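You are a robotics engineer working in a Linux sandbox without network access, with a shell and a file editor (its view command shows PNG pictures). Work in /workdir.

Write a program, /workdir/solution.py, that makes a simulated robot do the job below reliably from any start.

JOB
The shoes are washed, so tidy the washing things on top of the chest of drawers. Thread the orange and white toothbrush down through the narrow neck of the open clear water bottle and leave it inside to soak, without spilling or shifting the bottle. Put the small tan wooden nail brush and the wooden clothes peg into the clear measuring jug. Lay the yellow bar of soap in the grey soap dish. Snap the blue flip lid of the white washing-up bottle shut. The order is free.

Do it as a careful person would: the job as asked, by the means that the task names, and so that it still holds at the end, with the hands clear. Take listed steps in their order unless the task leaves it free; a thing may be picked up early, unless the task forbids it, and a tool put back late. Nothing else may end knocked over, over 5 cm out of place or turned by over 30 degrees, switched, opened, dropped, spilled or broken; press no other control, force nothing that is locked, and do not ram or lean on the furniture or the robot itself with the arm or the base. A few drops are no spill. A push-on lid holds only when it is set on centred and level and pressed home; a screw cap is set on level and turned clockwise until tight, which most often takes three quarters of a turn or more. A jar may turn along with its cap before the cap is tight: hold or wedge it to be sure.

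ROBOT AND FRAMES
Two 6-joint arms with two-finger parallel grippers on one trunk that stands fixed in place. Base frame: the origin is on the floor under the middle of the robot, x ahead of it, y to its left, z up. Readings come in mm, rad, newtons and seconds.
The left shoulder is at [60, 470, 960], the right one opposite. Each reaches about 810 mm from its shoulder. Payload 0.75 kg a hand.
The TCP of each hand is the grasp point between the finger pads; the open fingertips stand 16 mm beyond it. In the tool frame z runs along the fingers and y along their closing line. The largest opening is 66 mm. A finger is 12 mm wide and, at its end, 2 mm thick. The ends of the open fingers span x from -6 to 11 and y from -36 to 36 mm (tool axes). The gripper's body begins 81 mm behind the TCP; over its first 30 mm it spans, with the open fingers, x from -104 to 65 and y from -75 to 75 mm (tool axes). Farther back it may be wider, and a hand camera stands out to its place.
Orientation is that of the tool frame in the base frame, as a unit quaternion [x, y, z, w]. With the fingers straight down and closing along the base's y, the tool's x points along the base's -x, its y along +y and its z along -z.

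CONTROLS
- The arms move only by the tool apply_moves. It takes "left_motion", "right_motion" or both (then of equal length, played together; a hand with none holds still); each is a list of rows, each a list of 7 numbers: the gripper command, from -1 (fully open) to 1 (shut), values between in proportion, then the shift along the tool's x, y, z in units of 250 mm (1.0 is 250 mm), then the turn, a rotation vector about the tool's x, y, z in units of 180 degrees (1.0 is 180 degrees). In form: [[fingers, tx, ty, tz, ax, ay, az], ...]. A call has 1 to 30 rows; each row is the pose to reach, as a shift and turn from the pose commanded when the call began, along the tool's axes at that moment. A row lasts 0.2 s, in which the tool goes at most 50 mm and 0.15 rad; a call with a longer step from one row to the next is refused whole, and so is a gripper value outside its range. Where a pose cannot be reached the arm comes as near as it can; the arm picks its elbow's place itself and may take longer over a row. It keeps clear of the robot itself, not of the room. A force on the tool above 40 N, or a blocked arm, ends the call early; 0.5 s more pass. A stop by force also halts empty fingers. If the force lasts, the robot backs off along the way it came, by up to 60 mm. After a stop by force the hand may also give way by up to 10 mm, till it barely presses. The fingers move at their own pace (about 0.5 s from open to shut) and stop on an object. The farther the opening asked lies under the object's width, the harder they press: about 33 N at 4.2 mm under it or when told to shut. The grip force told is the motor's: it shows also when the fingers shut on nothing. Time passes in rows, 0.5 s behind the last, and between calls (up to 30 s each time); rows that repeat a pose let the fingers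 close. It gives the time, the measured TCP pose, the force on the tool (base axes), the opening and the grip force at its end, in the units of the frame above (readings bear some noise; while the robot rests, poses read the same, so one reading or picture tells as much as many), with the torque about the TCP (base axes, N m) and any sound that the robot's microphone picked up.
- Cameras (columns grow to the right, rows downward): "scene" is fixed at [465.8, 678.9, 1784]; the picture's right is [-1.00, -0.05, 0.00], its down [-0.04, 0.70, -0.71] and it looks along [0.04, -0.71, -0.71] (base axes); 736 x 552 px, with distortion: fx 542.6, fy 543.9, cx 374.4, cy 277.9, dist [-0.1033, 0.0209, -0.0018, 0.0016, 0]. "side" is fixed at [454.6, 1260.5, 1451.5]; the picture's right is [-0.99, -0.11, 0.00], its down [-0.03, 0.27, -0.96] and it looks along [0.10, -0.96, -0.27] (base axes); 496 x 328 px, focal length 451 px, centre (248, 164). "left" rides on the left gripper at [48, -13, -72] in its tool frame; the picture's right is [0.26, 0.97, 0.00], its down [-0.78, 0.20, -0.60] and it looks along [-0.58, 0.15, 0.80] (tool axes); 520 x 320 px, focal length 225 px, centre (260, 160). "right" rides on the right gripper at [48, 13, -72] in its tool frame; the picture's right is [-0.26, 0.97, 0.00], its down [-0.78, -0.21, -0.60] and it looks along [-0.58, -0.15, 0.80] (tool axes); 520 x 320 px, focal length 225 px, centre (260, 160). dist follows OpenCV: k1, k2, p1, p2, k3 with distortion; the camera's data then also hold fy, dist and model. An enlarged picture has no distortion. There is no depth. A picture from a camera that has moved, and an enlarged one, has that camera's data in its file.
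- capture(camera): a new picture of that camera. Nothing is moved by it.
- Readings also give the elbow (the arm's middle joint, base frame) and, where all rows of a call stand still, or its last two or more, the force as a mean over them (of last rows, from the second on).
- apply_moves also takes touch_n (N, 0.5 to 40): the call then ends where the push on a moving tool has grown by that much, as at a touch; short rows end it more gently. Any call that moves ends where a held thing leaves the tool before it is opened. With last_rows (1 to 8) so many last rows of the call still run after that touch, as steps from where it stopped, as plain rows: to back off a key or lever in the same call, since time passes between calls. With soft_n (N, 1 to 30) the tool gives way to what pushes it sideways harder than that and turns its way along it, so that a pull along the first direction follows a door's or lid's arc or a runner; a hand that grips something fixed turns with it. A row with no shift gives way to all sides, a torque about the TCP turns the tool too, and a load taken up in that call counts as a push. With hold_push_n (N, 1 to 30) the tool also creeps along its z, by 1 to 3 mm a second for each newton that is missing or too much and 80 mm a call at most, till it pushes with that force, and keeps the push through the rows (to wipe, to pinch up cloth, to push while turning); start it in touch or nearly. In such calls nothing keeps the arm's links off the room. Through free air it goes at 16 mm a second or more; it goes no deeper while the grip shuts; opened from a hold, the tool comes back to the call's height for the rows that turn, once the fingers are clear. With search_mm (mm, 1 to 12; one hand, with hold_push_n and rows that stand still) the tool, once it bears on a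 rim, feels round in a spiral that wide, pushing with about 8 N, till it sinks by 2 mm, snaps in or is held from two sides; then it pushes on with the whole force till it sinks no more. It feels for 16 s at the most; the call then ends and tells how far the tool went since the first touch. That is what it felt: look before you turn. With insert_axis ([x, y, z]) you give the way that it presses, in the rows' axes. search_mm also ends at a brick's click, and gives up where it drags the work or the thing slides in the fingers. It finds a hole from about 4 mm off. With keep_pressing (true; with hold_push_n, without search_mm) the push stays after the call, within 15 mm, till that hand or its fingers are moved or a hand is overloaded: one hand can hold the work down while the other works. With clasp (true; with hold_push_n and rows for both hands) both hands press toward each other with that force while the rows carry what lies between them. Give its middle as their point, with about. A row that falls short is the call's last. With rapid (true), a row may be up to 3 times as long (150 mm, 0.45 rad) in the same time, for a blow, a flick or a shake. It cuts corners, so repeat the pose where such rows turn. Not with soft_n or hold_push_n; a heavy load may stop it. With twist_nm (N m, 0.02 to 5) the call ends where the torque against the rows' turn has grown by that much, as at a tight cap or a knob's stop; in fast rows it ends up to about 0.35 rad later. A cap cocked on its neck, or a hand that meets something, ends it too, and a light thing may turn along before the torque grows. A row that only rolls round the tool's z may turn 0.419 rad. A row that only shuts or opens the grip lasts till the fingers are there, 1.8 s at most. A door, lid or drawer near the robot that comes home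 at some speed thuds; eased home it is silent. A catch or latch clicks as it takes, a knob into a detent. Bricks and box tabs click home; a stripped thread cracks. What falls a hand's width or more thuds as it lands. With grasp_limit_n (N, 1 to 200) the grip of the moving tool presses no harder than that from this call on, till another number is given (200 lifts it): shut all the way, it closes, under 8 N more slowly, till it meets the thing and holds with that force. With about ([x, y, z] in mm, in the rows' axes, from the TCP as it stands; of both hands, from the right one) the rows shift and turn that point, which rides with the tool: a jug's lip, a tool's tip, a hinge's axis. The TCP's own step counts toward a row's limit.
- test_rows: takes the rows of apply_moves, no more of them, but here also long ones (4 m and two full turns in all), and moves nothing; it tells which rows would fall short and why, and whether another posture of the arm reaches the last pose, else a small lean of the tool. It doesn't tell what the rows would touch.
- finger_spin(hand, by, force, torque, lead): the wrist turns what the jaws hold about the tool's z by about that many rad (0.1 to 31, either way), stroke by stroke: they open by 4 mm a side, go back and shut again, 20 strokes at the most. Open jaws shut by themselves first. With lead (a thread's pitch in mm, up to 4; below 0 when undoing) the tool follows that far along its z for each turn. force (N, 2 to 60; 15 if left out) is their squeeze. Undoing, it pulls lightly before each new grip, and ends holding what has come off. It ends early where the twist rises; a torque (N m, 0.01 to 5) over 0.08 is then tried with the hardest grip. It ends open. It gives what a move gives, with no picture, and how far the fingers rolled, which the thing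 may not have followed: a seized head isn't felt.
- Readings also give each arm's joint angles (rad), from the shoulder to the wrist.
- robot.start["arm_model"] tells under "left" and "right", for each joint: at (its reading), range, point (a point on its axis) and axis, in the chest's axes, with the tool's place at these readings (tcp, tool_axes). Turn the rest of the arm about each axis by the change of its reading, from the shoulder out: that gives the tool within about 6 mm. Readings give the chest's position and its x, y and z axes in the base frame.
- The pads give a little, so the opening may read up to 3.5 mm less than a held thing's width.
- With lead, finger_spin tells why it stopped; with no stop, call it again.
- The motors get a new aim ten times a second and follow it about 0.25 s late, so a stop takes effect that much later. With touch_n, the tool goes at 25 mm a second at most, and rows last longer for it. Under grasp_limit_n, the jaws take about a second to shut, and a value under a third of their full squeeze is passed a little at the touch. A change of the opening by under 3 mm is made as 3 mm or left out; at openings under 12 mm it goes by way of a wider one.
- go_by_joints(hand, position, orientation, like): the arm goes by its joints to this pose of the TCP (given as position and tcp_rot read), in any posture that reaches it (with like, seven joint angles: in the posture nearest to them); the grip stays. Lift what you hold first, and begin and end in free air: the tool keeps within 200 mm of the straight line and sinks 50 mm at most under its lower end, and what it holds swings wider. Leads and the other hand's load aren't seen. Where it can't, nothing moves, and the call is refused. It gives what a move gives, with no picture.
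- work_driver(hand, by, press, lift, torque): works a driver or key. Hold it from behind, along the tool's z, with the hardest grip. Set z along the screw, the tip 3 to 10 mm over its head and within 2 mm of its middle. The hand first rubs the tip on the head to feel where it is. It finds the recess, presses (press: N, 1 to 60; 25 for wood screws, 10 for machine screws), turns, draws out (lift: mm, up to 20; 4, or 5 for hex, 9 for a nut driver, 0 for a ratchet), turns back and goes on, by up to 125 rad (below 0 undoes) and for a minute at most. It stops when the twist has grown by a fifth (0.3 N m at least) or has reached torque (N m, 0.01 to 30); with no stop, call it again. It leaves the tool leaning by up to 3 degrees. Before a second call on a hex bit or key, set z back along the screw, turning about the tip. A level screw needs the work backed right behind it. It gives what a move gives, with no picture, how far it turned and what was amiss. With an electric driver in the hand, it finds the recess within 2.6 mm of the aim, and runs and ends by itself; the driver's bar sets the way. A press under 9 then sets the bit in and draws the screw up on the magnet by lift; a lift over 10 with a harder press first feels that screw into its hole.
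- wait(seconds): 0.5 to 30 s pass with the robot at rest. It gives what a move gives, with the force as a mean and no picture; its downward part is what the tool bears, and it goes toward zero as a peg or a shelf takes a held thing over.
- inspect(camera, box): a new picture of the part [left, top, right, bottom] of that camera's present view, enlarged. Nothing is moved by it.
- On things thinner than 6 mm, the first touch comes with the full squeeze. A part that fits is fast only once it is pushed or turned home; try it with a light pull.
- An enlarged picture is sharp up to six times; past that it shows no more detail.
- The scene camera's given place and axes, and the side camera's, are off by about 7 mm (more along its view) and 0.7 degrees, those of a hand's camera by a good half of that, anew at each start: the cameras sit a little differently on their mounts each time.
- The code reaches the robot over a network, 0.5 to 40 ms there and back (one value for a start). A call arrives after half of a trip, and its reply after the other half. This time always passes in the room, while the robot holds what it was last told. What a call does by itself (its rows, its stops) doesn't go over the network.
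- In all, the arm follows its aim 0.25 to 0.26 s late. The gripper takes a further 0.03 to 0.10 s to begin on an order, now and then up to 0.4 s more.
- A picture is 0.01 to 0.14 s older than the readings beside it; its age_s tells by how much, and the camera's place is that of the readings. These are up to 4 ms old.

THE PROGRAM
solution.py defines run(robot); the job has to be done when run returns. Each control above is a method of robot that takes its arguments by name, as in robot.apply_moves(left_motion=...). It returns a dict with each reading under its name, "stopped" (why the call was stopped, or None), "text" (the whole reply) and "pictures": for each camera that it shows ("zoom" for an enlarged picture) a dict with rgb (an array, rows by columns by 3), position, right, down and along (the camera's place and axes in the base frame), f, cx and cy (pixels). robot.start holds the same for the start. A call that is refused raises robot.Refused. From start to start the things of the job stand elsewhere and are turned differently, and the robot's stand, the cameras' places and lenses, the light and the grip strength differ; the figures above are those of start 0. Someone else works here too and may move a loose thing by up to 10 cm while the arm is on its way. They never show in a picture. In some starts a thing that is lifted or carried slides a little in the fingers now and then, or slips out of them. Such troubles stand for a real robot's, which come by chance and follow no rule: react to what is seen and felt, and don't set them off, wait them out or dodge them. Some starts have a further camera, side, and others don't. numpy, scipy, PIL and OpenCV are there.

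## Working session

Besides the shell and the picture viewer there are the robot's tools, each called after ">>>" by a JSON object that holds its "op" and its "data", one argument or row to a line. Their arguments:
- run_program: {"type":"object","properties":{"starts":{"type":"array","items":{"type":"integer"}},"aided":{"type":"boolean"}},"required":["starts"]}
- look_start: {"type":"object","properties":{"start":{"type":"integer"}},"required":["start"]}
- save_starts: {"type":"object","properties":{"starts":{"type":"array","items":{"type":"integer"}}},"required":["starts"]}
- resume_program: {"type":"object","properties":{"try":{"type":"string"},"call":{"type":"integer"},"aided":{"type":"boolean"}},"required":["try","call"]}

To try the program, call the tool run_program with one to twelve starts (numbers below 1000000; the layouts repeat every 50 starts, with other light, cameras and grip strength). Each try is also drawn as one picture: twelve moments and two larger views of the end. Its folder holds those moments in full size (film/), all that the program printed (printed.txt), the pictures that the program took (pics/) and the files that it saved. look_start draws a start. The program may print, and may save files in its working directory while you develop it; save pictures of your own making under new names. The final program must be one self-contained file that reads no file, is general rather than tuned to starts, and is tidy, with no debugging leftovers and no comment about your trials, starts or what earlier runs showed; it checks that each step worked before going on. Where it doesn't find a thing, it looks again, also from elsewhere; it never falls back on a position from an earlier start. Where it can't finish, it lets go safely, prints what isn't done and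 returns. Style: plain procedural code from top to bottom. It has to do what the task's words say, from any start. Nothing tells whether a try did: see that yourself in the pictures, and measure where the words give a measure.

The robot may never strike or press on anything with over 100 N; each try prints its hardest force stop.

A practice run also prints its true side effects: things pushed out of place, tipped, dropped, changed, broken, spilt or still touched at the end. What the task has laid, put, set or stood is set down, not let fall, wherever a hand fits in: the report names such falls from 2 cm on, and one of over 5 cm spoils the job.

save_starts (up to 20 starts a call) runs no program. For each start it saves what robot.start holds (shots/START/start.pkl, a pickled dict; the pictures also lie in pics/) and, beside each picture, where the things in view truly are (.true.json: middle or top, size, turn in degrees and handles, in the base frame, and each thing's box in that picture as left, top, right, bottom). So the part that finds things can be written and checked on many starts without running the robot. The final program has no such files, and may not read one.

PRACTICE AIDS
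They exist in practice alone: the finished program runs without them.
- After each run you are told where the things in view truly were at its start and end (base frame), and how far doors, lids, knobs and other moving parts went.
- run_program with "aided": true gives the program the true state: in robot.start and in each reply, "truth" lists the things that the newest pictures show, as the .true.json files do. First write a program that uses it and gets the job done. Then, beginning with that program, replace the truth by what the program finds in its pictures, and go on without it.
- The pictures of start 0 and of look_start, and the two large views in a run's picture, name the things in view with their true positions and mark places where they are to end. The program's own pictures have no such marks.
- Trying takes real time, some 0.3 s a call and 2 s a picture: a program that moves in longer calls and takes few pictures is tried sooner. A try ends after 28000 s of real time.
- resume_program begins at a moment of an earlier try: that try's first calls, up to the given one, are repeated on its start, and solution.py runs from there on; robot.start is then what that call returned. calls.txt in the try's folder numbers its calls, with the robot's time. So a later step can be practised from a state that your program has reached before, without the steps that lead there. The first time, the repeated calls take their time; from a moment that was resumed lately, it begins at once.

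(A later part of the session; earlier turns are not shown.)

>>> {"op": "run_program", "data": {
  "starts": [235,236,238,239,241,242,243,245,246,248,249,201]
}}

```text
start 235: the program ran to its end; ended at 696 s after 414 calls; force stops 0; side effects: none; picture: runs/028_start235/film.png
truly, at the start (base frame, mm): toothbrush middle [494.0, 18.0, 868.0], turned -73.0 degrees; water bottle middle [510.0, -129.0, 966.0], turned 160.0 degrees; clothes peg middle [376.0, 127.0, 865.0], turned -50.0 degrees; measuring jug middle [571.0, 214.0, 932.0], turned 14.0 degrees; nail brush middle [376.0, -25.0, 877.0], turned 34.0 degrees; washing up bottle flip lid middle [600.0, -300.0, 1074.0], turned to 150.0 degrees (shut 0.0, open 150.0); bar of soap middle [368.0, -132.0, 875.0], turned 106.0 degrees; soap dish middle [527.0, -276.0, 872.0], turned -81.0 degrees; washing up bottle middle [640.0, -300.0, 963.0], turned 90.0 degrees; light switch rocker middle [736.0, -480.0, 1243.0], turned to 7.0 degrees (shut -7.0, open 7.0)
truly, at the end (base frame, mm): toothbrush middle [509.0, -132.0, 959.0], turned -99.0 degrees; water bottle middle [510.0, -129.0, 966.0], turned 159.0 degrees; clothes peg middle [565.0, 198.0, 870.0], turned 39.0 degrees; measuring jug middle [571.0, 214.0, 932.0], turned 14.0 degrees; nail brush middle [552.0, 220.0, 909.0], turned -18.0 degrees; washing up bottle flip lid middle [640.0, -300.0, 1070.0], turned to -0.0 degrees (shut 0.0, open 150.0); bar of soap middle [525.0, -275.0, 884.0], turned 99.0 degrees; soap dish middle [527.0, -276.0, 872.0], turned -81.0 degrees
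truly, parts that move: washing up bottle flip lid turns from 0 (shut) to 150 (open) degrees: 150 at the start, -0 to 150 on the way, -0 at the end; light switch rocker turns from -7 (shut) to 7 (open) degrees: 7 at the start, 7 to 7 on the way, 7 at the end; top chest drawer slides from 0 (shut) to 313 (open) mm: 0 at the start, 0 to 0 on the way, 0 at the end; second chest drawer slides from 0 (shut) to 313 (open) mm: 0 at the start, 0 to 0 on the way, 0 at the end
All done.
 real 1507s cpu 181s

start 236: the program ran to its end; ended at 446 s after 261 calls; force stops 0; side effects: none; picture: runs/028_start236/film.png
truly, at the start (base frame, mm): toothbrush middle [479.0, -15.0, 868.0], turned -87.0 degrees; water bottle middle [586.0, -27.0, 966.0], turned 99.0 degrees; clothes peg middle [341.0, 238.0, 865.0], turned 68.0 degrees; measuring jug middle [650.0, 208.0, 932.0], turned -136.0 degrees; nail brush middle [373.0, 75.0, 877.0], turned -104.0 degrees; washing up bottle flip lid middle [600.0, -300.0, 1074.0], turned to 150.0 degrees (shut 0.0, open 150.0); bar of soap middle [370.0, -127.0, 875.0], turned 5.0 degrees; soap dish middle [528.0, -289.0, 872.0], turned 126.0 degrees; washing up bottle middle [640.0, -300.0, 963.0], turned 90.0 degrees; light switch rocker middle [736.0, -480.0, 1243.0], turned to 7.0 degrees (shut -7.0, open 7.0)
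truly, at the end (base frame, mm): toothbrush middle [586.0, -31.0, 959.0], turned -91.0 degrees; water bottle middle [586.0, -27.0, 966.0], turned 99.0 degrees; clothes peg middle [658.0, 198.0, 869.0], turned 169.0 degrees; measuring jug middle [649.0, 209.0, 932.0], turned -135.0 degrees; nail brush middle [652.0, 206.0, 909.0], turned 78.0 degrees; washing up bottle flip lid middle [640.0, -300.0, 1070.0], turned to -0.0 degrees (shut 0.0, open 150.0); bar of soap middle [528.0, -289.0, 884.0], turned -53.0 degrees; soap dish middle [528.0, -289.0, 872.0], turned 126.0 degrees
truly, parts that move: washing up bottle flip lid turns from 0 (shut) to 150 (open) degrees: 150 at the start, -0 to 150 on the way, -0 at the end; light switch rocker turns from -7 (shut) to 7 (open) degrees: 7 at the start, 7 to 7 on the way, 7 at the end; top chest drawer slides from 0 (shut) to 313 (open) mm: 0 at the start, 0 to 0 on the way, 0 at the end; second chest drawer slides from 0 (shut) to 313 (open) mm: 0 at the start, 0 to 0 on the way, 0 at the end
All done.
 real 1020s cpu 114s

start 238: the program ran to its end; ended at 463 s after 315 calls; force stops 0; side effects: none; picture: runs/028_start238/film.png
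truly, at the start (base frame, mm): toothbrush middle [458.0, -51.0, 868.0], turned -11.0 degrees; water bottle middle [673.0, -140.0, 966.0], turned -145.0 degrees; clothes peg middle [437.0, 263.0, 865.0], turned 9.0 degrees; measuring jug middle [674.0, 252.0, 932.0], turned -93.0 degrees; nail brush middle [399.0, 118.0, 877.0], turned 153.0 degrees; washing up bottle flip lid middle [600.0, -250.0, 1074.0], turned to 150.0 degrees (shut 0.0, open 150.0); bar of soap middle [396.0, -200.0, 875.0], turned -44.0 degrees; soap dish middle [526.0, -186.0, 872.0], turned 5.0 degrees; light switch rocker middle [736.0, -430.0, 1243.0], turned to 7.0 degrees (shut -7.0, open 7.0)
truly, at the end (base frame, mm): toothbrush middle [669.0, -141.0, 959.0], turned -164.0 degrees; water bottle middle [673.0, -140.0, 966.0], turned -145.0 degrees; clothes peg middle [671.0, 267.0, 869.0], turned -11.0 degrees; measuring jug middle [674.0, 251.0, 932.0], turned -93.0 degrees; nail brush middle [663.0, 244.0, 914.0], turned -63.0 degrees; washing up bottle flip lid middle [640.0, -250.0, 1070.0], turned to -0.0 degrees (shut 0.0, open 150.0); bar of soap middle [526.0, -185.0, 884.0], turned 5.0 degrees; soap dish middle [526.0, -186.0, 872.0], turned 5.0 degrees
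truly, parts that move: washing up bottle flip lid turns from 0 (shut) to 150 (open) degrees: 150 at the start, -0 to 150 on the way, -0 at the end; light switch rocker turns from -7 (shut) to 7 (open) degrees: 7 at the start, 7 to 7 on the way, 7 at the end; top chest drawer slides from 0 (shut) to 313 (open) mm: 0 at the start, 0 to 0 on the way, 0 at the end; second chest drawer slides from 0 (shut) to 313 (open) mm: 0 at the start, 0 to 0 on the way, 0 at the end
All done.
 real 1069s cpu 103s

start 239: the program ran to its end; ended at 421 s after 248 calls; force stops 0; side effects: none; picture: runs/028_start239/film.png
truly, at the start (base frame, mm): toothbrush middle [517.0, -137.0, 868.0], turned 0.0 degrees; water bottle middle [674.0, -253.0, 966.0], turned 156.0 degrees; clothes peg middle [414.0, 111.0, 865.0], turned 83.0 degrees; measuring jug middle [607.0, 81.0, 932.0], turned -109.0 degrees; nail brush middle [346.0, -96.0, 877.0], turned 104.0 degrees; washing up bottle flip lid middle [600.0, -400.0, 1074.0], turned to 150.0 degrees (shut 0.0, open 150.0); bar of soap middle [393.0, -321.0, 875.0], turned -76.0 degrees; soap dish middle [519.0, -367.0, 872.0], turned 50.0 degrees; washing up bottle middle [640.0, -400.0, 963.0], turned 90.0 degrees
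truly, at the end (base frame, mm): toothbrush middle [668.0, -254.0, 959.0], turned -173.0 degrees; water bottle middle [674.0, -253.0, 966.0], turned 156.0 degrees; clothes peg middle [601.0, 77.0, 869.0], turned -36.0 degrees; measuring jug middle [608.0, 81.0, 932.0], turned -108.0 degrees; nail brush middle [619.0, 111.0, 913.0], turned 91.0 degrees; washing up bottle flip lid middle [640.0, -400.0, 1070.0], turned to -0.0 degrees (shut 0.0, open 150.0); bar of soap middle [520.0, -369.0, 884.0], turned -130.0 degrees; soap dish middle [519.0, -367.0, 872.0], turned 50.0 degrees
truly, parts that move: washing up bottle flip lid turns from 0 (shut) to 150 (open) degrees: 150 at the start, -0 to 150 on the way, -0 at the end; light switch rocker turns from -7 (shut) to 7 (open) degrees: 7 at the start, 7 to 7 on the way, 7 at the end; top chest drawer slides from 0 (shut) to 313 (open) mm: 0 at the start, 0 to 0 on the way, 0 at the end; second chest drawer slides from 0 (shut) to 313 (open) mm: 0 at the start, 0 to 0 on the way, 0 at the end
All done.
 real 971s cpu 107s

start 241: the program ran to its end; ended at 571 s after 316 calls; force stops 0; side effects: none; picture: runs/028_start241/film.png
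truly, at the start (base frame, mm): toothbrush middle [480.0, 79.0, 868.0], turned 102.0 degrees; water bottle middle [550.0, -93.0, 966.0], turned 103.0 degrees; clothes peg middle [562.0, 113.0, 865.0], turned -112.0 degrees; measuring jug middle [669.0, 188.0, 932.0], turned 91.0 degrees; nail brush middle [365.0, 19.0, 877.0], turned 28.0 degrees; washing up bottle flip lid middle [600.0, -300.0, 1074.0], turned to 150.0 degrees (shut 0.0, open 150.0); bar of soap middle [384.0, -316.0, 875.0], turned 63.0 degrees; soap dish middle [526.0, -220.0, 872.0], turned -31.0 degrees; washing up bottle middle [640.0, -300.0, 963.0], turned 90.0 degrees; light switch rocker middle [736.0, -480.0, 1243.0], turned to 7.0 degrees (shut -7.0, open 7.0)
truly, at the end (base frame, mm): toothbrush middle [544.0, -95.0, 959.0], turned -163.0 degrees; water bottle middle [550.0, -93.0, 966.0], turned 103.0 degrees; clothes peg middle [638.0, 190.0, 900.0], turned -106.0 degrees; measuring jug middle [669.0, 188.0, 932.0], turned 91.0 degrees; nail brush middle [693.0, 164.0, 910.0], turned 154.0 degrees; washing up bottle flip lid middle [640.0, -300.0, 1070.0], turned to -0.0 degrees (shut 0.0, open 150.0); bar of soap middle [527.0, -220.0, 884.0], turned 149.0 degrees; soap dish middle [526.0, -220.0, 872.0], turned -31.0 degrees; washing up bottle middle [640.0, -300.0, 963.0], turned 90.0 degrees
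truly, parts that move: washing up bottle flip lid turns from 0 (shut) to 150 (open) degrees: 150 at the start, -0 to 150 on the way, -0 at the end; light switch rocker turns from -7 (shut) to 7 (open) degrees: 7 at the start, 7 to 7 on the way, 7 at the end; top chest drawer slides from 0 (shut) to 313 (open) mm: 0 at the start, 0 to 0 on the way, 0 at the end; second chest drawer slides from 0 (shut) to 313 (open) mm: 0 at the start, 0 to 0 on the way, 0 at the end
All done.
 real 1293s cpu 158s

start 242: the program ran to its end; ended at 453 s after 276 calls; force stops 6, the hardest at 40 N; side effects: none; picture: runs/028_start242/film.png
truly, at the start (base frame, mm): toothbrush middle [560.0, -100.0, 868.0], turned 128.0 degrees; water bottle middle [714.0, -220.0, 966.0], turned 28.0 degrees; clothes peg middle [560.0, 207.0, 865.0], turned -123.0 degrees; measuring jug middle [716.0, 131.0, 932.0], turned -83.0 degrees; nail brush middle [480.0, 122.0, 877.0], turned 5.0 degrees; washing up bottle flip lid middle [650.0, -350.0, 1074.0], turned to 150.0 degrees (shut 0.0, open 150.0); bar of soap middle [548.0, -228.0, 875.0], turned -179.0 degrees; soap dish middle [536.0, -390.0, 872.0], turned -59.0 degrees
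truly, at the end (base frame, mm): toothbrush middle [712.0, -220.0, 959.0], turned 173.0 degrees; water bottle middle [714.0, -220.0, 966.0], turned 28.0 degrees; clothes peg middle [687.0, 163.0, 899.0], turned -24.0 degrees; measuring jug middle [717.0, 131.0, 932.0], turned -83.0 degrees; nail brush middle [738.0, 151.0, 910.0], turned 164.0 degrees; washing up bottle flip lid middle [690.0, -350.0, 1070.0], turned to -0.0 degrees (shut 0.0, open 150.0); bar of soap middle [536.0, -391.0, 884.0], turned 122.0 degrees; soap dish middle [536.0, -390.0, 872.0], turned -59.0 degrees
truly, parts that move: washing up bottle flip lid turns from 0 (shut) to 150 (open) degrees: 150 at the start, -0 to 150 on the way, -0 at the end; light switch rocker turns from -7 (shut) to 7 (open) degrees: 7 at the start, 7 to 7 on the way, 7 at the end; top chest drawer slides from 0 (shut) to 313 (open) mm: 0 at the start, 0 to 0 on the way, 0 at the end; second chest drawer slides from 0 (shut) to 313 (open) mm: 0 at the start, 0 to 0 on the way, 0 at the end
All done.
 real 999s cpu 93s

start 243: the program ran to its end; ended at 499 s after 275 calls; force stops 0; side effects: none; picture: runs/028_start243/film.png
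truly, at the start (base frame, mm): toothbrush middle [506.0, -84.0, 868.0], turned -111.0 degrees; water bottle middle [613.0, -171.0, 966.0], turned 113.0 degrees; clothes peg middle [516.0, 103.0, 865.0], turned 104.0 degrees; measuring jug middle [664.0, 89.0, 933.0], turned -176.0 degrees; nail brush middle [360.0, -82.0, 877.0], turned 120.0 degrees; washing up bottle flip lid middle [600.0, -400.0, 1074.0], turned to 150.0 degrees (shut 0.0, open 150.0); bar of soap middle [400.0, -213.0, 875.0], turned -81.0 degrees; soap dish middle [528.0, -414.0, 872.0], turned -24.0 degrees; washing up bottle middle [640.0, -400.0, 963.0], turned 90.0 degrees
truly, at the end (base frame, mm): toothbrush middle [608.0, -174.0, 959.0], turned -141.0 degrees; water bottle middle [613.0, -171.0, 966.0], turned 113.0 degrees; clothes peg middle [681.0, 84.0, 869.0], turned -34.0 degrees; measuring jug middle [664.0, 89.0, 932.0], turned -176.0 degrees; nail brush middle [688.0, 114.0, 913.0], turned 32.0 degrees; washing up bottle flip lid middle [640.0, -400.0, 1070.0], turned to -0.0 degrees (shut 0.0, open 150.0); bar of soap middle [528.0, -414.0, 884.0], turned 156.0 degrees; soap dish middle [528.0, -414.0, 872.0], turned -24.0 degrees
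truly, parts that move: washing up bottle flip lid turns from 0 (shut) to 150 (open) degrees: 150 at the start, -0 to 150 on the way, -0 at the end; light switch rocker turns from -7 (shut) to 7 (open) degrees: 7 at the start, 7 to 7 on the way, 7 at the end; top chest drawer slides from 0 (shut) to 313 (open) mm: 0 at the start, 0 to 0 on the way, 0 at the end; second chest drawer slides from 0 (shut) to 313 (open) mm: 0 at the start, 0 to 0 on the way, 0 at the end
All done.
 real 1113s cpu 121s

start 245: the program ran to its end; ended at 519 s after 291 calls; force stops 0; side effects: none; picture: runs/028_start245/film.png
truly, at the start (base frame, mm): toothbrush middle [514.0, -187.0, 868.0], turned 123.0 degrees; water bottle middle [630.0, -157.0, 966.0], turned -6.0 degrees; clothes peg middle [357.0, -8.0, 865.0], turned 27.0 degrees; measuring jug middle [608.0, 119.0, 932.0], turned -5.0 degrees; nail brush middle [471.0, 4.0, 877.0], turned -3.0 degrees; washing up bottle flip lid middle [600.0, -400.0, 1074.0], turned to 150.0 degrees (shut 0.0, open 150.0); bar of soap middle [350.0, -294.0, 875.0], turned -111.0 degrees; soap dish middle [442.0, -437.0, 872.0], turned -100.0 degrees; washing up bottle middle [640.0, -400.0, 963.0], turned 90.0 degrees
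truly, at the end (base frame, mm): toothbrush middle [627.0, -160.0, 959.0], turned -120.0 degrees; water bottle middle [630.0, -157.0, 966.0], turned -6.0 degrees; clothes peg middle [599.0, 115.0, 869.0], turned 141.0 degrees; measuring jug middle [608.0, 119.0, 932.0], turned -5.0 degrees; nail brush middle [606.0, 108.0, 919.0], turned 135.0 degrees; washing up bottle flip lid middle [640.0, -400.0, 1070.0], turned to -0.0 degrees (shut 0.0, open 150.0); bar of soap middle [439.0, -438.0, 884.0], turned -100.0 degrees; soap dish middle [441.0, -437.0, 872.0], turned -100.0 degrees; washing up bottle middle [640.0, -400.0, 963.0], turned 90.0 degrees
truly, parts that move: washing up bottle flip lid turns from 0 (shut) to 150 (open) degrees: 150 at the start, -0 to 150 on the way, -0 at the end; light switch rocker turns from -7 (shut) to 7 (open) degrees: 7 at the start, 7 to 7 on the way, 7 at the end; top chest drawer slides from 0 (shut) to 313 (open) mm: 0 at the start, 0 to 0 on the way, 0 at the end; second chest drawer slides from 0 (shut) to 313 (open) mm: 0 at the start, 0 to 0 on the way, 0 at the end
All done.
 real 1161s cpu 124s

start 246: the program ran to its end; ended at 429 s after 272 calls; force stops 0; side effects: none; picture: runs/028_start246/film.png
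truly, at the start (base frame, mm): toothbrush middle [460.0, 24.0, 868.0], turned 86.0 degrees; water bottle middle [648.0, -152.0, 966.0], turned 145.0 degrees; clothes peg middle [452.0, 181.0, 865.0], turned 26.0 degrees; measuring jug middle [656.0, 119.0, 932.0], turned 148.0 degrees; nail brush middle [367.0, -35.0, 877.0], turned -139.0 degrees; washing up bottle flip lid middle [600.0, -300.0, 1074.0], turned to 150.0 degrees (shut 0.0, open 150.0); bar of soap middle [493.0, -142.0, 875.0], turned 140.0 degrees; soap dish middle [399.0, -335.0, 872.0], turned 144.0 degrees; washing up bottle middle [640.0, -300.0, 963.0], turned 90.0 degrees; light switch rocker middle [736.0, -480.0, 1243.0], turned to 7.0 degrees (shut -7.0, open 7.0)
truly, at the end (base frame, mm): toothbrush middle [643.0, -151.0, 959.0], turned 160.0 degrees; water bottle middle [648.0, -152.0, 966.0], turned 145.0 degrees; clothes peg middle [638.0, 126.0, 899.0], turned -21.0 degrees; measuring jug middle [656.0, 119.0, 932.0], turned 148.0 degrees; nail brush middle [681.0, 127.0, 910.0], turned -128.0 degrees; washing up bottle flip lid middle [640.0, -300.0, 1070.0], turned to -0.0 degrees (shut 0.0, open 150.0); bar of soap middle [398.0, -336.0, 884.0], turned 144.0 degrees; soap dish middle [399.0, -335.0, 872.0], turned 144.0 degrees; washing up bottle middle [640.0, -300.0, 963.0], turned 90.0 degrees
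truly, parts that move: washing up bottle flip lid turns from 0 (shut) to 150 (open) degrees: 150 at the start, -0 to 150 on the way, -0 at the end; light switch rocker turns from -7 (shut) to 7 (open) degrees: 7 at the start, 7 to 7 on the way, 7 at the end; top chest drawer slides from 0 (shut) to 313 (open) mm: 0 at the start, 0 to 0 on the way, 0 at the end; second chest drawer slides from 0 (shut) to 313 (open) mm: 0 at the start, 0 to 0 on the way, 0 at the end
All done.
 real 1030s cpu 116s

start 248: the program ran to its end; ended at 482 s after 282 calls; force stops 0; side effects: none; picture: runs/028_start248/film.png
truly, at the start (base frame, mm): toothbrush middle [488.0, 52.0, 868.0], turned -109.0 degrees; water bottle middle [592.0, -34.0, 966.0], turned 125.0 degrees; clothes peg middle [463.0, 260.0, 865.0], turned 157.0 degrees; measuring jug middle [665.0, 193.0, 932.0], turned 80.0 degrees; nail brush middle [346.0, 81.0, 877.0], turned 60.0 degrees; washing up bottle flip lid middle [600.0, -300.0, 1074.0], turned to 150.0 degrees (shut 0.0, open 150.0); bar of soap middle [386.0, -298.0, 875.0], turned -79.0 degrees; soap dish middle [513.0, -307.0, 872.0], turned 68.0 degrees; washing up bottle middle [640.0, -300.0, 963.0], turned 90.0 degrees; light switch rocker middle [736.0, -480.0, 1243.0], turned to 7.0 degrees (shut -7.0, open 7.0)
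truly, at the end (base frame, mm): toothbrush middle [590.0, -38.0, 959.0], turned -111.0 degrees; water bottle middle [592.0, -34.0, 966.0], turned 125.0 degrees; clothes peg middle [659.0, 160.0, 869.0], turned -13.0 degrees; measuring jug middle [665.0, 195.0, 932.0], turned 79.0 degrees; nail brush middle [664.0, 172.0, 910.0], turned 108.0 degrees; washing up bottle flip lid middle [640.0, -300.0, 1070.0], turned to -0.0 degrees (shut 0.0, open 150.0); bar of soap middle [514.0, -306.0, 884.0], turned -113.0 degrees; soap dish middle [513.0, -307.0, 872.0], turned 68.0 degrees; washing up bottle middle [640.0, -300.0, 963.0], turned 90.0 degrees
truly, parts that move: washing up bottle flip lid turns from 0 (shut) to 150 (open) degrees: 150 at the start, -0 to 150 on the way, -0 at the end; light switch rocker turns from -7 (shut) to 7 (open) degrees: 7 at the start, 7 to 7 on the way, 7 at the end; top chest drawer slides from 0 (shut) to 313 (open) mm: 0 at the start, 0 to 0 on the way, 0 at the end; second chest drawer slides from 0 (shut) to 313 (open) mm: 0 at the start, 0 to 0 on the way, 0 at the end
All done.
 real 1133s cpu 132s

start 249: the program ran to its end; ended at 434 s after 247 calls; force stops 0; side effects: none; picture: runs/028_start249/film.png
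truly, at the start (base frame, mm): toothbrush middle [428.0, -39.0, 868.0], turned -63.0 degrees; water bottle middle [546.0, 15.0, 966.0], turned -16.0 degrees; clothes peg middle [402.0, 251.0, 865.0], turned -92.0 degrees; measuring jug middle [679.0, 161.0, 932.0], turned -100.0 degrees; nail brush middle [369.0, 128.0, 877.0], turned 60.0 degrees; washing up bottle flip lid middle [600.0, -300.0, 1074.0], turned to 150.0 degrees (shut 0.0, open 150.0); bar of soap middle [380.0, -180.0, 875.0], turned -180.0 degrees; soap dish middle [445.0, -284.0, 872.0], turned -17.0 degrees; washing up bottle middle [640.0, -300.0, 963.0], turned 90.0 degrees; light switch rocker middle [736.0, -480.0, 1243.0], turned to 7.0 degrees (shut -7.0, open 7.0)
truly, at the end (base frame, mm): toothbrush middle [543.0, 20.0, 959.0], turned 122.0 degrees; water bottle middle [546.0, 15.0, 966.0], turned -16.0 degrees; clothes peg middle [707.0, 171.0, 895.0], turned -178.0 degrees; measuring jug middle [680.0, 160.0, 932.0], turned -100.0 degrees; nail brush middle [664.0, 164.0, 911.0], turned 101.0 degrees; washing up bottle flip lid middle [640.0, -300.0, 1070.0], turned to -0.0 degrees (shut 0.0, open 150.0); bar of soap middle [445.0, -286.0, 884.0], turned 163.0 degrees; soap dish middle [444.0, -285.0, 872.0], turned -17.0 degrees
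truly, parts that move: washing up bottle flip lid turns from 0 (shut) to 150 (open) degrees: 150 at the start, -0 to 150 on the way, -0 at the end; light switch rocker turns from -7 (shut) to 7 (open) degrees: 7 at the start, 7 to 7 on the way, 7 at the end; top chest drawer slides from 0 (shut) to 313 (open) mm: 0 at the start, 0 to 0 on the way, 0 at the end; second chest drawer slides from 0 (shut) to 313 (open) mm: 0 at the start, 0 to 0 on the way, 0 at the end
All done.
 real 1049s cpu 119s

start 201: the program ran to its end; ended at 484 s after 296 calls; force stops 0; side effects: none; picture: runs/028_start201/film.png
truly, at the start (base frame, mm): toothbrush middle [564.0, -42.0, 868.0], turned -72.0 degrees; water bottle middle [587.0, -191.0, 966.0], turned 97.0 degrees; clothes peg middle [353.0, 102.0, 865.0], turned 173.0 degrees; measuring jug middle [610.0, 208.0, 932.0], turned -106.0 degrees; nail brush middle [439.0, 163.0, 877.0], turned 14.0 degrees; washing up bottle flip lid middle [600.0, -300.0, 1074.0], turned to 150.0 degrees (shut 0.0, open 150.0); bar of soap middle [420.0, -42.0, 875.0], turned -39.0 degrees; soap dish middle [416.0, -190.0, 872.0], turned -135.0 degrees; washing up bottle middle [640.0, -300.0, 963.0], turned 90.0 degrees; light switch rocker middle [736.0, -480.0, 1243.0], turned to 7.0 degrees (shut -7.0, open 7.0)
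truly, at the end (base frame, mm): toothbrush middle [582.0, -190.0, 959.0], turned 173.0 degrees; water bottle middle [587.0, -191.0, 966.0], turned 97.0 degrees; clothes peg middle [617.0, 228.0, 869.0], turned 142.0 degrees; measuring jug middle [610.0, 208.0, 932.0], turned -106.0 degrees; nail brush middle [611.0, 201.0, 909.0], turned 146.0 degrees; washing up bottle flip lid middle [640.0, -300.0, 1070.0], turned to -0.0 degrees (shut 0.0, open 150.0); bar of soap middle [416.0, -191.0, 884.0], turned -135.0 degrees; soap dish middle [416.0, -190.0, 872.0], turned -135.0 degrees
truly, parts that move: washing up bottle flip lid turns from 0 (shut) to 150 (open) degrees: 150 at the start, -0 to 150 on the way, -0 at the end; light switch rocker turns from -7 (shut) to 7 (open) degrees: 7 at the start, 7 to 7 on the way, 7 at the end; top chest drawer slides from 0 (shut) to 313 (open) mm: 0 at the start, 0 to 0 on the way, 0 at the end; second chest drawer slides from 0 (shut) to 313 (open) mm: 0 at the start, 0 to 0 on the way, 0 at the end
All done.
 real 1161s cpu 130s
```

View /workdir/runs/028_start242/film.png

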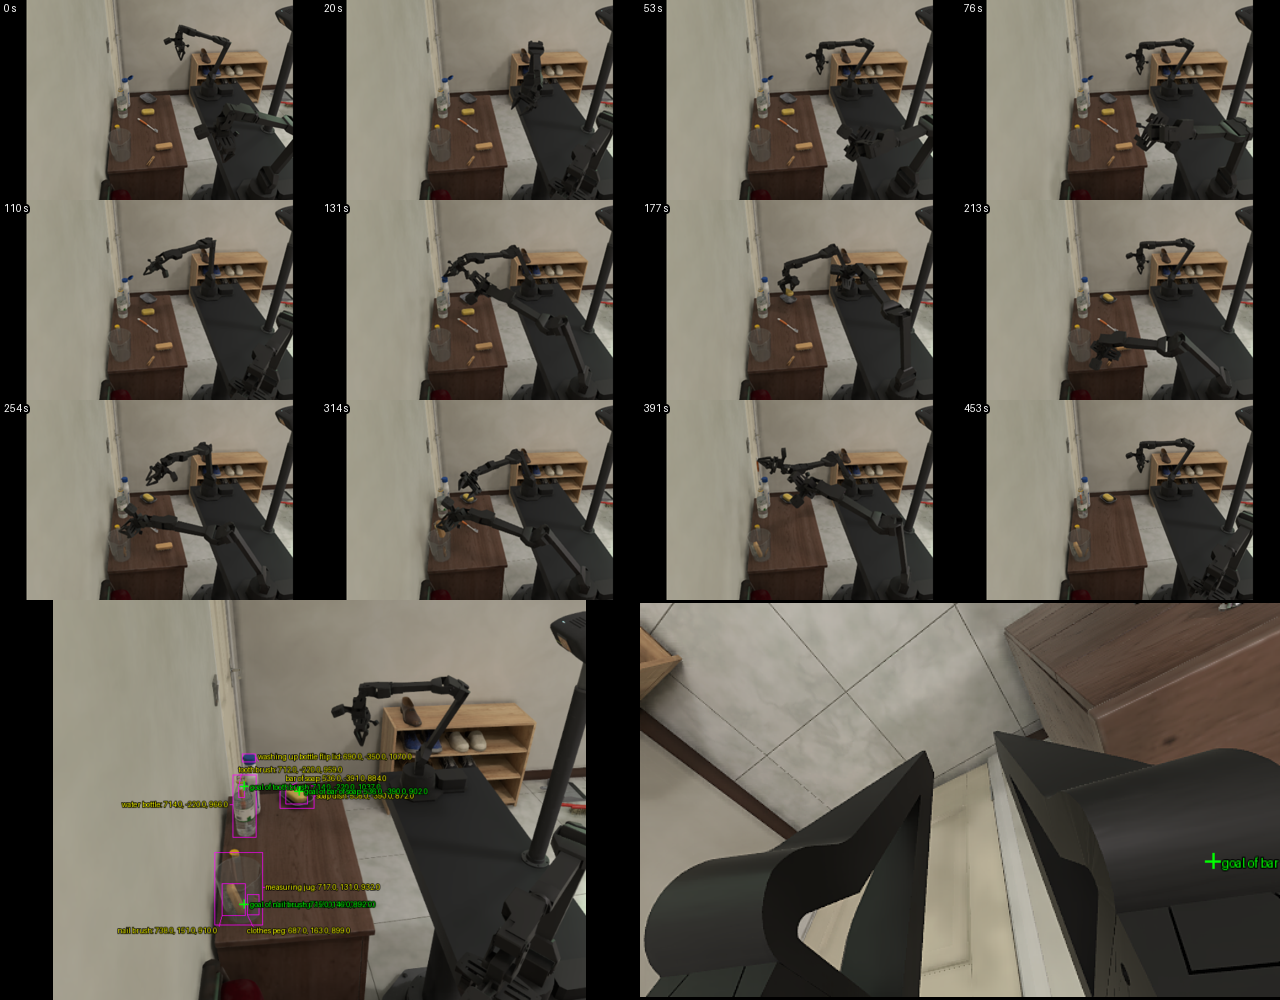

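```bash
cd /workdir; for r in runs/028_*; do echo "== $r"; grep -v '^\[' $r/log.txt | grep -v 'All done' | cut -c1-110 | tr '\n' '|'; echo; grep 'stop \|stray\|stall\|enter False\|bad w\|push\|moved' $r/log.txt | cut -c1-130; grep 'jug miss' $r/log.txt | sed 's/.*low/low/' | tr '\n' ' '; done
```

```text
== runs/028_start201
   # 72 apply_moves {'heard': 'click'}|
low 43 low 45 == runs/028_start235
   # 72 apply_moves {'heard': 'click'}|The left arm was stopped in row 5 (left hand): the held thing left the tool; the commanded pose is now the mea|The nail brush slipped out of the fingers.|The left arm was stopped in row 5 (left hand): the held thing left the tool; the commanded pose is now the mea|The nail brush slipped out of the fingers.|
[185 320s] stop left stopped in row 5 (left hand): the held thing left the tool; the commanded p q3 0.61
[233 419s] stop left stopped in row 5 (left hand): the held thing left the tool; the commanded p q3 0.60
[367 650s] enter False 1.5,-1.5,3.7 0.2,-3.7,0.9 -0.9,-4.2,0.2 -1.2,-2.8,0.1 -1.0,-2.9,-0.1 -0.9,-2.6,-0.7 -0.6,-2.1,-2.9 -0.9,-1.
low 25 low 35 == runs/028_start236
   # 66 apply_moves {'heard': 'click'}|
low 66 low 52 == runs/028_start238
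   # 61 apply_moves {'heard': 'click'}|
[217 385s] enter False -1.5,-1.5,6.2 -0.3,-2.4,3.9 1.1,-2.1,4.0 1.6,-1.4,2.1 1.6,-0.7,2.0 1.5,-0.7,2.2 1.1,-0.8,1.9 1.0,-0.8,1.4 -
[238 398s] enter False 0.9,-0.7,8.0 0.7,-0.8,5.9 0.3,-0.8,3.7 0.2,-0.4,3.3 0.2,-0.3,3.5 -0.1,-0.7,3.4 0.1,0.1,2.7 0.9,1.0,2.5 1.0,
[263 414s] enter False -0.8,-1.2,7.9 0.0,-1.5,7.2 0.3,-1.4,7.6 -0.4,-2.0,6.4 -0.6,-2.0,6.0 0.1,-1.4,2.9 0.3,-1.2,3.0 0.5,-1.4,2.0 
low 69 low 54 == runs/028_start239
   # 61 apply_moves {'heard': 'click'}|
low 74 low 61 == runs/028_start241
   # 66 apply_moves {'heard': 'click'}|The soap isn't where it was seen before.|
low 77 low 59 == runs/028_start242
   # 60 apply_moves {'heard': 'click'}|
[161 311s] stop left stopped in row 3 (left hand): the force on the tool passed its limit at 40  q3 0.50
[164 314s] stop left stopped in row 4 (left hand): the force on the tool passed its limit at 40  q3 0.56
[167 317s] stop left stopped in row 4 (left hand): the force on the tool passed its limit at 40  q3 0.60
[170 319s] stop left stopped in row 3 (left hand): the force on the tool passed its limit at 40  q3 0.65
[173 322s] stop left stopped in row 3 (left hand): the force on the tool passed its limit at 40  q3 0.66
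[176 325s] stop left stopped in row 2 (left hand): the force on the tool passed its limit at 40  q3 0.67
[236 410s] enter False -0.5,-1.3,11.6 0.6,-1.2,7.3 1.6,-1.4,4.4 0.0,0.1,4.1 -1.3,0.3,4.2 -1.4,0.2,3.9 -1.3,0.1,2.8 -0.7,-0.5,1.8 0
low 84 low 73 == runs/028_start243
   # 62 apply_moves {'heard': 'click'}|The right arm was stopped in row 1 (right hand): the held thing left the tool; the commanded pose is now the m|The toothbrush slipped out of the fingers.|
[183 353s] stop right stopped in row 1 (right hand): the held thing left the tool; the commanded  q3 0.81
low 82 low 73 == runs/028_start245
   # 62 apply_moves {'heard': 'click'}|The toothbrush isn't where it was seen before.|
[242 464s] enter False 0.7,-2.0,6.2 -2.1,-3.5,2.4 -1.7,-3.2,1.4 -0.8,-2.1,-0.2 -0.9,-1.7,-1.2 -1.2,-1.6,-0.8 -1.0,-1.4,-1.3 -1.1,-
low 62 low 51 == runs/028_start246
   # 66 apply_moves {'heard': 'click'}|
low 62 low 59 == runs/028_start248
   # 65 apply_moves {'heard': 'click'}|
low 83 low 63 == runs/028_start249
   # 65 apply_moves {'heard': 'click'}|
low 72 low 68 
```

```bash
cd /workdir; for s in 238 245 235 242; do echo == $s; grep 'hold tooth\|enter\|  neck' runs/028_start$s/log.txt | cut -c1-330; done; echo; grep -c 'enter False' runs/02[05-8]*/log.txt | cut -d: -f2 | tr '\n' ' '
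```

```text
== 238
[193 370s] hold toothbrush [-0.1 -0.3  0.3] [ 5.4  0.4 -0.5] support 1.61 3 w 13.0
[196 370s]   neck scene [ 0.2  0.1 -0.2] 0.52 1.00
[196 370s]   neck right [0. 0. 0.] 0.00 0.25
[196 370s]   neck left [-0.2 -2.3  2.3] 0.56 1.00
[200 373s]   neck scene [ 0.2  0.1 -0.2] 0.52 1.00
[200 373s]   neck right [0. 0. 0.] 0.00 0.25
[200 373s]   neck left [ 0.1 -0.4  0.6] 0.48 1.00
[203 373s]   neck scene [ 0.2  0.1 -0.2] 0.52 1.00
[203 373s]   neck right [0. 0. 0.] 0.00 0.25
[203 373s]   neck left [ 0.1 -0.3  0.6] 0.48 1.00
[203 373s] hold toothbrush [-1.   0.   0.1] [-0.5  0.1  0.2] support 4.40 6 w 13.0
[217 385s] enter False -1.5,-1.5,6.2 -0.3,-2.4,3.9 1.1,-2.1,4.0 1.6,-1.4,2.1 1.6,-0.7,2.0 1.5,-0.7,2.2 1.1,-0.8,1.9 1.0,-0.8,1.4 -0.1,-0.6,1.0 -0.2,0.4,0.4 -0.4,0.4,0.5 -1.1,0.6,0.3
[221 387s]   neck scene [ 0.2  0.1 -0.2] 0.52 1.00
[221 387s]   neck right [0. 0. 0.] 0.00 0.25
[221 387s]   neck left [ 0.  -0.5  0.7] 0.46 1.00
[224 387s]   neck scene [ 0.2  0.1 -0.2] 0.52 1.00
[224 387s]   neck right [0. 0. 0.] 0.00 0.25
[224 387s]   neck left [-0.1 -0.6  0.7] 0.48 1.00
[227 387s]   neck scene [ 0.2  0.1 -0.2] 0.52 1.00
[227 387s]   neck right [0. 0. 0.] 0.00 0.25
[227 387s]   neck left [-0.1 -0.5  0.6] 0.46 1.00
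[227 387s] hold toothbrush [ 0.2 -0.3  0.4] [-1.4  0.9  0.3] support 4.49 6 w 13.0
[238 398s] enter False 0.9,-0.7,8.0 0.7,-0.8,5.9 0.3,-0.8,3.7 0.2,-0.4,3.3 0.2,-0.3,3.5 -0.1,-0.7,3.4 0.1,0.1,2.7 0.9,1.0,2.5 1.0,1.5,2.3
[242 400s]   neck scene [ 0.2  0.  -0. ] 0.52 1.00
[242 400s]   neck right [0. 0. 0.] 0.00 0.25
[242 400s]   neck left [-0.3 -0.5  0.5] 0.44 1.00
[245 400s]   neck scene [ 0.2 -0.   0. ] 0.52 1.00
[245 400s]   neck right [0. 0. 0.] 0.00 0.25
[245 400s]   neck left [-0.3 -0.5  0.5] 0.44 1.00
[248 400s]   neck scene [ 0.2 -0.   0. ] 0.52 1.00
[248 400s]   neck right [0. 0. 0.] 0.00 0.25
[248 400s]   neck left [-0.2 -0.4  0.4] 0.46 1.00
[248 400s] hold toothbrush [ 0.3 -0.1  0. ] [ 1.8  0.8 -0.1] support 4.33 6 w 13.0
[263 414s] enter False -0.8,-1.2,7.9 0.0,-1.5,7.2 0.3,-1.4,7.6 -0.4,-2.0,6.4 -0.6,-2.0,6.0 0.1,-1.4,2.9 0.3,-1.2,3.0 0.5,-1.4,2.0 1.1,-0.8,1.9 1.3,-0.2,2.1 1.2,-0.1,2.7 0.5,-0.3,2.4 0.1,-0.6,2.6
[267 416s]   neck scene [ 0.2  0.1 -0.2] 0.52 1.00
[267 416s]   neck right [0. 0. 0.] 0.00 0.49
[267 416s]   neck left [ 0.1 -0.1  0.3] 0.46 1.00
[270 416s]   neck scene [ 0.2  0.1 -0.2] 0.52 1.00
[270 416s]   neck right [0. 0. 0.] 0.00 0.49
[270 416s]   neck left [ 0.  -0.2  0.4] 0.48 1.00
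[273 416s]   neck scene [ 0.2  0.1 -0.2] 0.52 1.00
[273 416s]   neck right [0. 0. 0.] 0.00 0.49
[273 416s]   neck left [-0.  -0.1  0.2] 0.48 1.00
[273 416s] hold toothbrush [ 0.3 -0.2 -0.2] [ 0.1  0.1 -0. ] support 4.45 6 w 13.0
[288 430s] enter True 0.3,1.8,6.8 0.5,0.7,5.5 -1.2,-0.0,2.4 -0.0,-0.6,2.5 0.1,-0.5,2.8 2.0,0.5,2.5 2.1,0.6,2.9 -0.9,0.7,3.1 -1.8,0.6,0.4 -1.4,1.1,-0.9 -1.8,1.2,-4.5 -2.0,1.4,-7.6 -0.5,2.7,-9.6
== 245
[226 451s] hold toothbrush [7.8 0.  1.2] [ 1.7  1.3 -0.4] support 1.53 2 w 12.5
[228 451s]   neck scene [-0.   0.1 -0.1] 0.73 1.00
[228 451s]   neck left [1.5 0.1 1.4] 0.58 1.00
[231 455s]   neck scene [ 0.1  0.1 -0.1] 0.73 1.00
[231 455s]   neck left [1.3 0.3 0.1] 0.48 1.00
[231 455s] hold toothbrush [-1.2  0.  -0.6] [-3.8  0.  -0.4] support 2.78 4 w 12.5
[242 464s] enter False 0.7,-2.0,6.2 -2.1,-3.5,2.4 -1.7,-3.2,1.4 -0.8,-2.1,-0.2 -0.9,-1.7,-1.2 -1.2,-1.6,-0.8 -1.0,-1.4,-1.3 -1.1,-0.6,-1.7 -1.4,-0.1,-2.1
[245 467s]   neck scene [ 0.   0.1 -0. ] 0.73 1.00
[245 467s]   neck left [0.9 0.  0.3] 0.46 1.00
[248 470s]   neck scene [ 0.1  0.1 -0. ] 0.73 1.00
[248 470s]   neck left [ 0.3  0.8 -0.1] 0.58 1.00
[248 470s] hold toothbrush [-0.1 -0.   0.2] [-2.2  1.   0.1] support 2.50 4 w 12.5
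[265 484s] enter True 0.3,0.1,7.0 1.5,-1.7,5.9 -0.6,-0.9,7.4 -1.2,-0.3,4.8 -1.4,-0.3,4.5 -1.4,-0.2,4.6 2.7,-1.8,4.3 -0.1,-0.5,3.8 0.1,-0.2,2.1 -0.5,0.2,-0.0 -0.5,0.3,-1.7 -0.4,0.3,-2.4 -0.3,0.6,-6.1 -0.4,0.8,-7.5 -0.4,0.3,-9.5
== 235
[355 641s] hold toothbrush [ 1.  -0.5  1.1] [ 0.1  0.9 -0.6] support 1.44 2 w 13.2
[357 641s]   neck scene [-0.2 -0.1 -0.3] 0.79 1.00
[357 641s]   neck left [-0.3 -1.2  0.8] 0.60 1.00
[357 641s] hold toothbrush [-0.3 -0.4  1. ] [-2.4  0.1 -0.1] support 1.29 2 w 13.2
[367 650s] enter False 1.5,-1.5,3.7 0.2,-3.7,0.9 -0.9,-4.2,0.2 -1.2,-2.8,0.1 -1.0,-2.9,-0.1 -0.9,-2.6,-0.7 -0.6,-2.1,-2.9 -0.9,-1.4,-3.2
[370 653s]   neck scene [-0.1 -0.3 -0.3] 0.77 1.00
[370 653s]   neck left [-0.6 -0.8  0.3] 0.62 1.00
[370 653s] hold toothbrush [ 0.4  0.  -0. ] [-3.3 -0.7  0.5] support 1.34 2 w 13.2
[385 665s] enter True 0.4,1.2,8.9 -0.6,-1.3,8.3 -0.6,-1.0,5.2 -1.3,-1.1,2.6 -1.2,-1.0,2.8 0.3,-1.1,2.4 1.3,-1.8,2.3 0.1,0.1,1.5 0.2,0.2,1.1 -0.7,1.0,-1.7 -0.8,0.6,-5.3 -0.2,0.2,-7.6 -0.6,0.0,-9.6
== 242
[214 393s] hold toothbrush [ 0.5 -0.1 -1.3] [ 1.2 -0.1  0.3] support 1.39 2 w 12.7
[216 393s]   neck scene [-0.3 -0.1  0.1] 0.60 1.00
[216 393s]   neck left [1.1 0.1 0.5] 0.58 1.00
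[219 397s]   neck scene [-0.3 -0.1  0. ] 0.60 1.00
[219 397s]   neck left [ 0.2  0.3 -0. ] 0.52 1.00
[219 397s] hold toothbrush [-1.1 -0.2  0.4] [ 1.6 -0.  -0.1] support 2.33 4 w 13.0
[236 410s] enter False -0.5,-1.3,11.6 0.6,-1.2,7.3 1.6,-1.4,4.4 0.0,0.1,4.1 -1.3,0.3,4.2 -1.4,0.2,3.9 -1.3,0.1,2.8 -0.7,-0.5,1.8 0.1,-1.1,2.3 1.7,-1.9,0.6 2.2,-1.7,-0.1 2.2,-1.3,-0.6 2.5,-1.1,-1.1 2.1,-1.8,-2.4 2.2,-1.6,-2.8
[239 412s]   neck scene [-0.4 -0.  -0. ] 0.60 1.00
[239 412s]   neck left [0.4 0.6 0.1] 0.48 1.00
[239 412s] hold toothbrush [ 0.7  0.2 -0.1] [ 0.8 -0.4  0.5] support 1.08 2 w 13.2
[251 422s] enter True -0.4,0.0,10.8 0.0,-0.7,6.5 0.5,-0.7,5.9 0.6,-0.9,3.6 -0.7,-0.7,1.2 -0.6,-0.6,0.6 0.6,-1.2,-1.7 0.8,-0.7,-4.5 0.7,-0.6,-7.6 0.7,0.3,-9.5

0 1 0 0 0 0 0 0 0 3 1 0 2 0 0 0 0 0 0 0 0 0 0 0 0 13 0 1 2 0 0 0 0 1 0 3 0 0 1 0 1 0 0 0 
```

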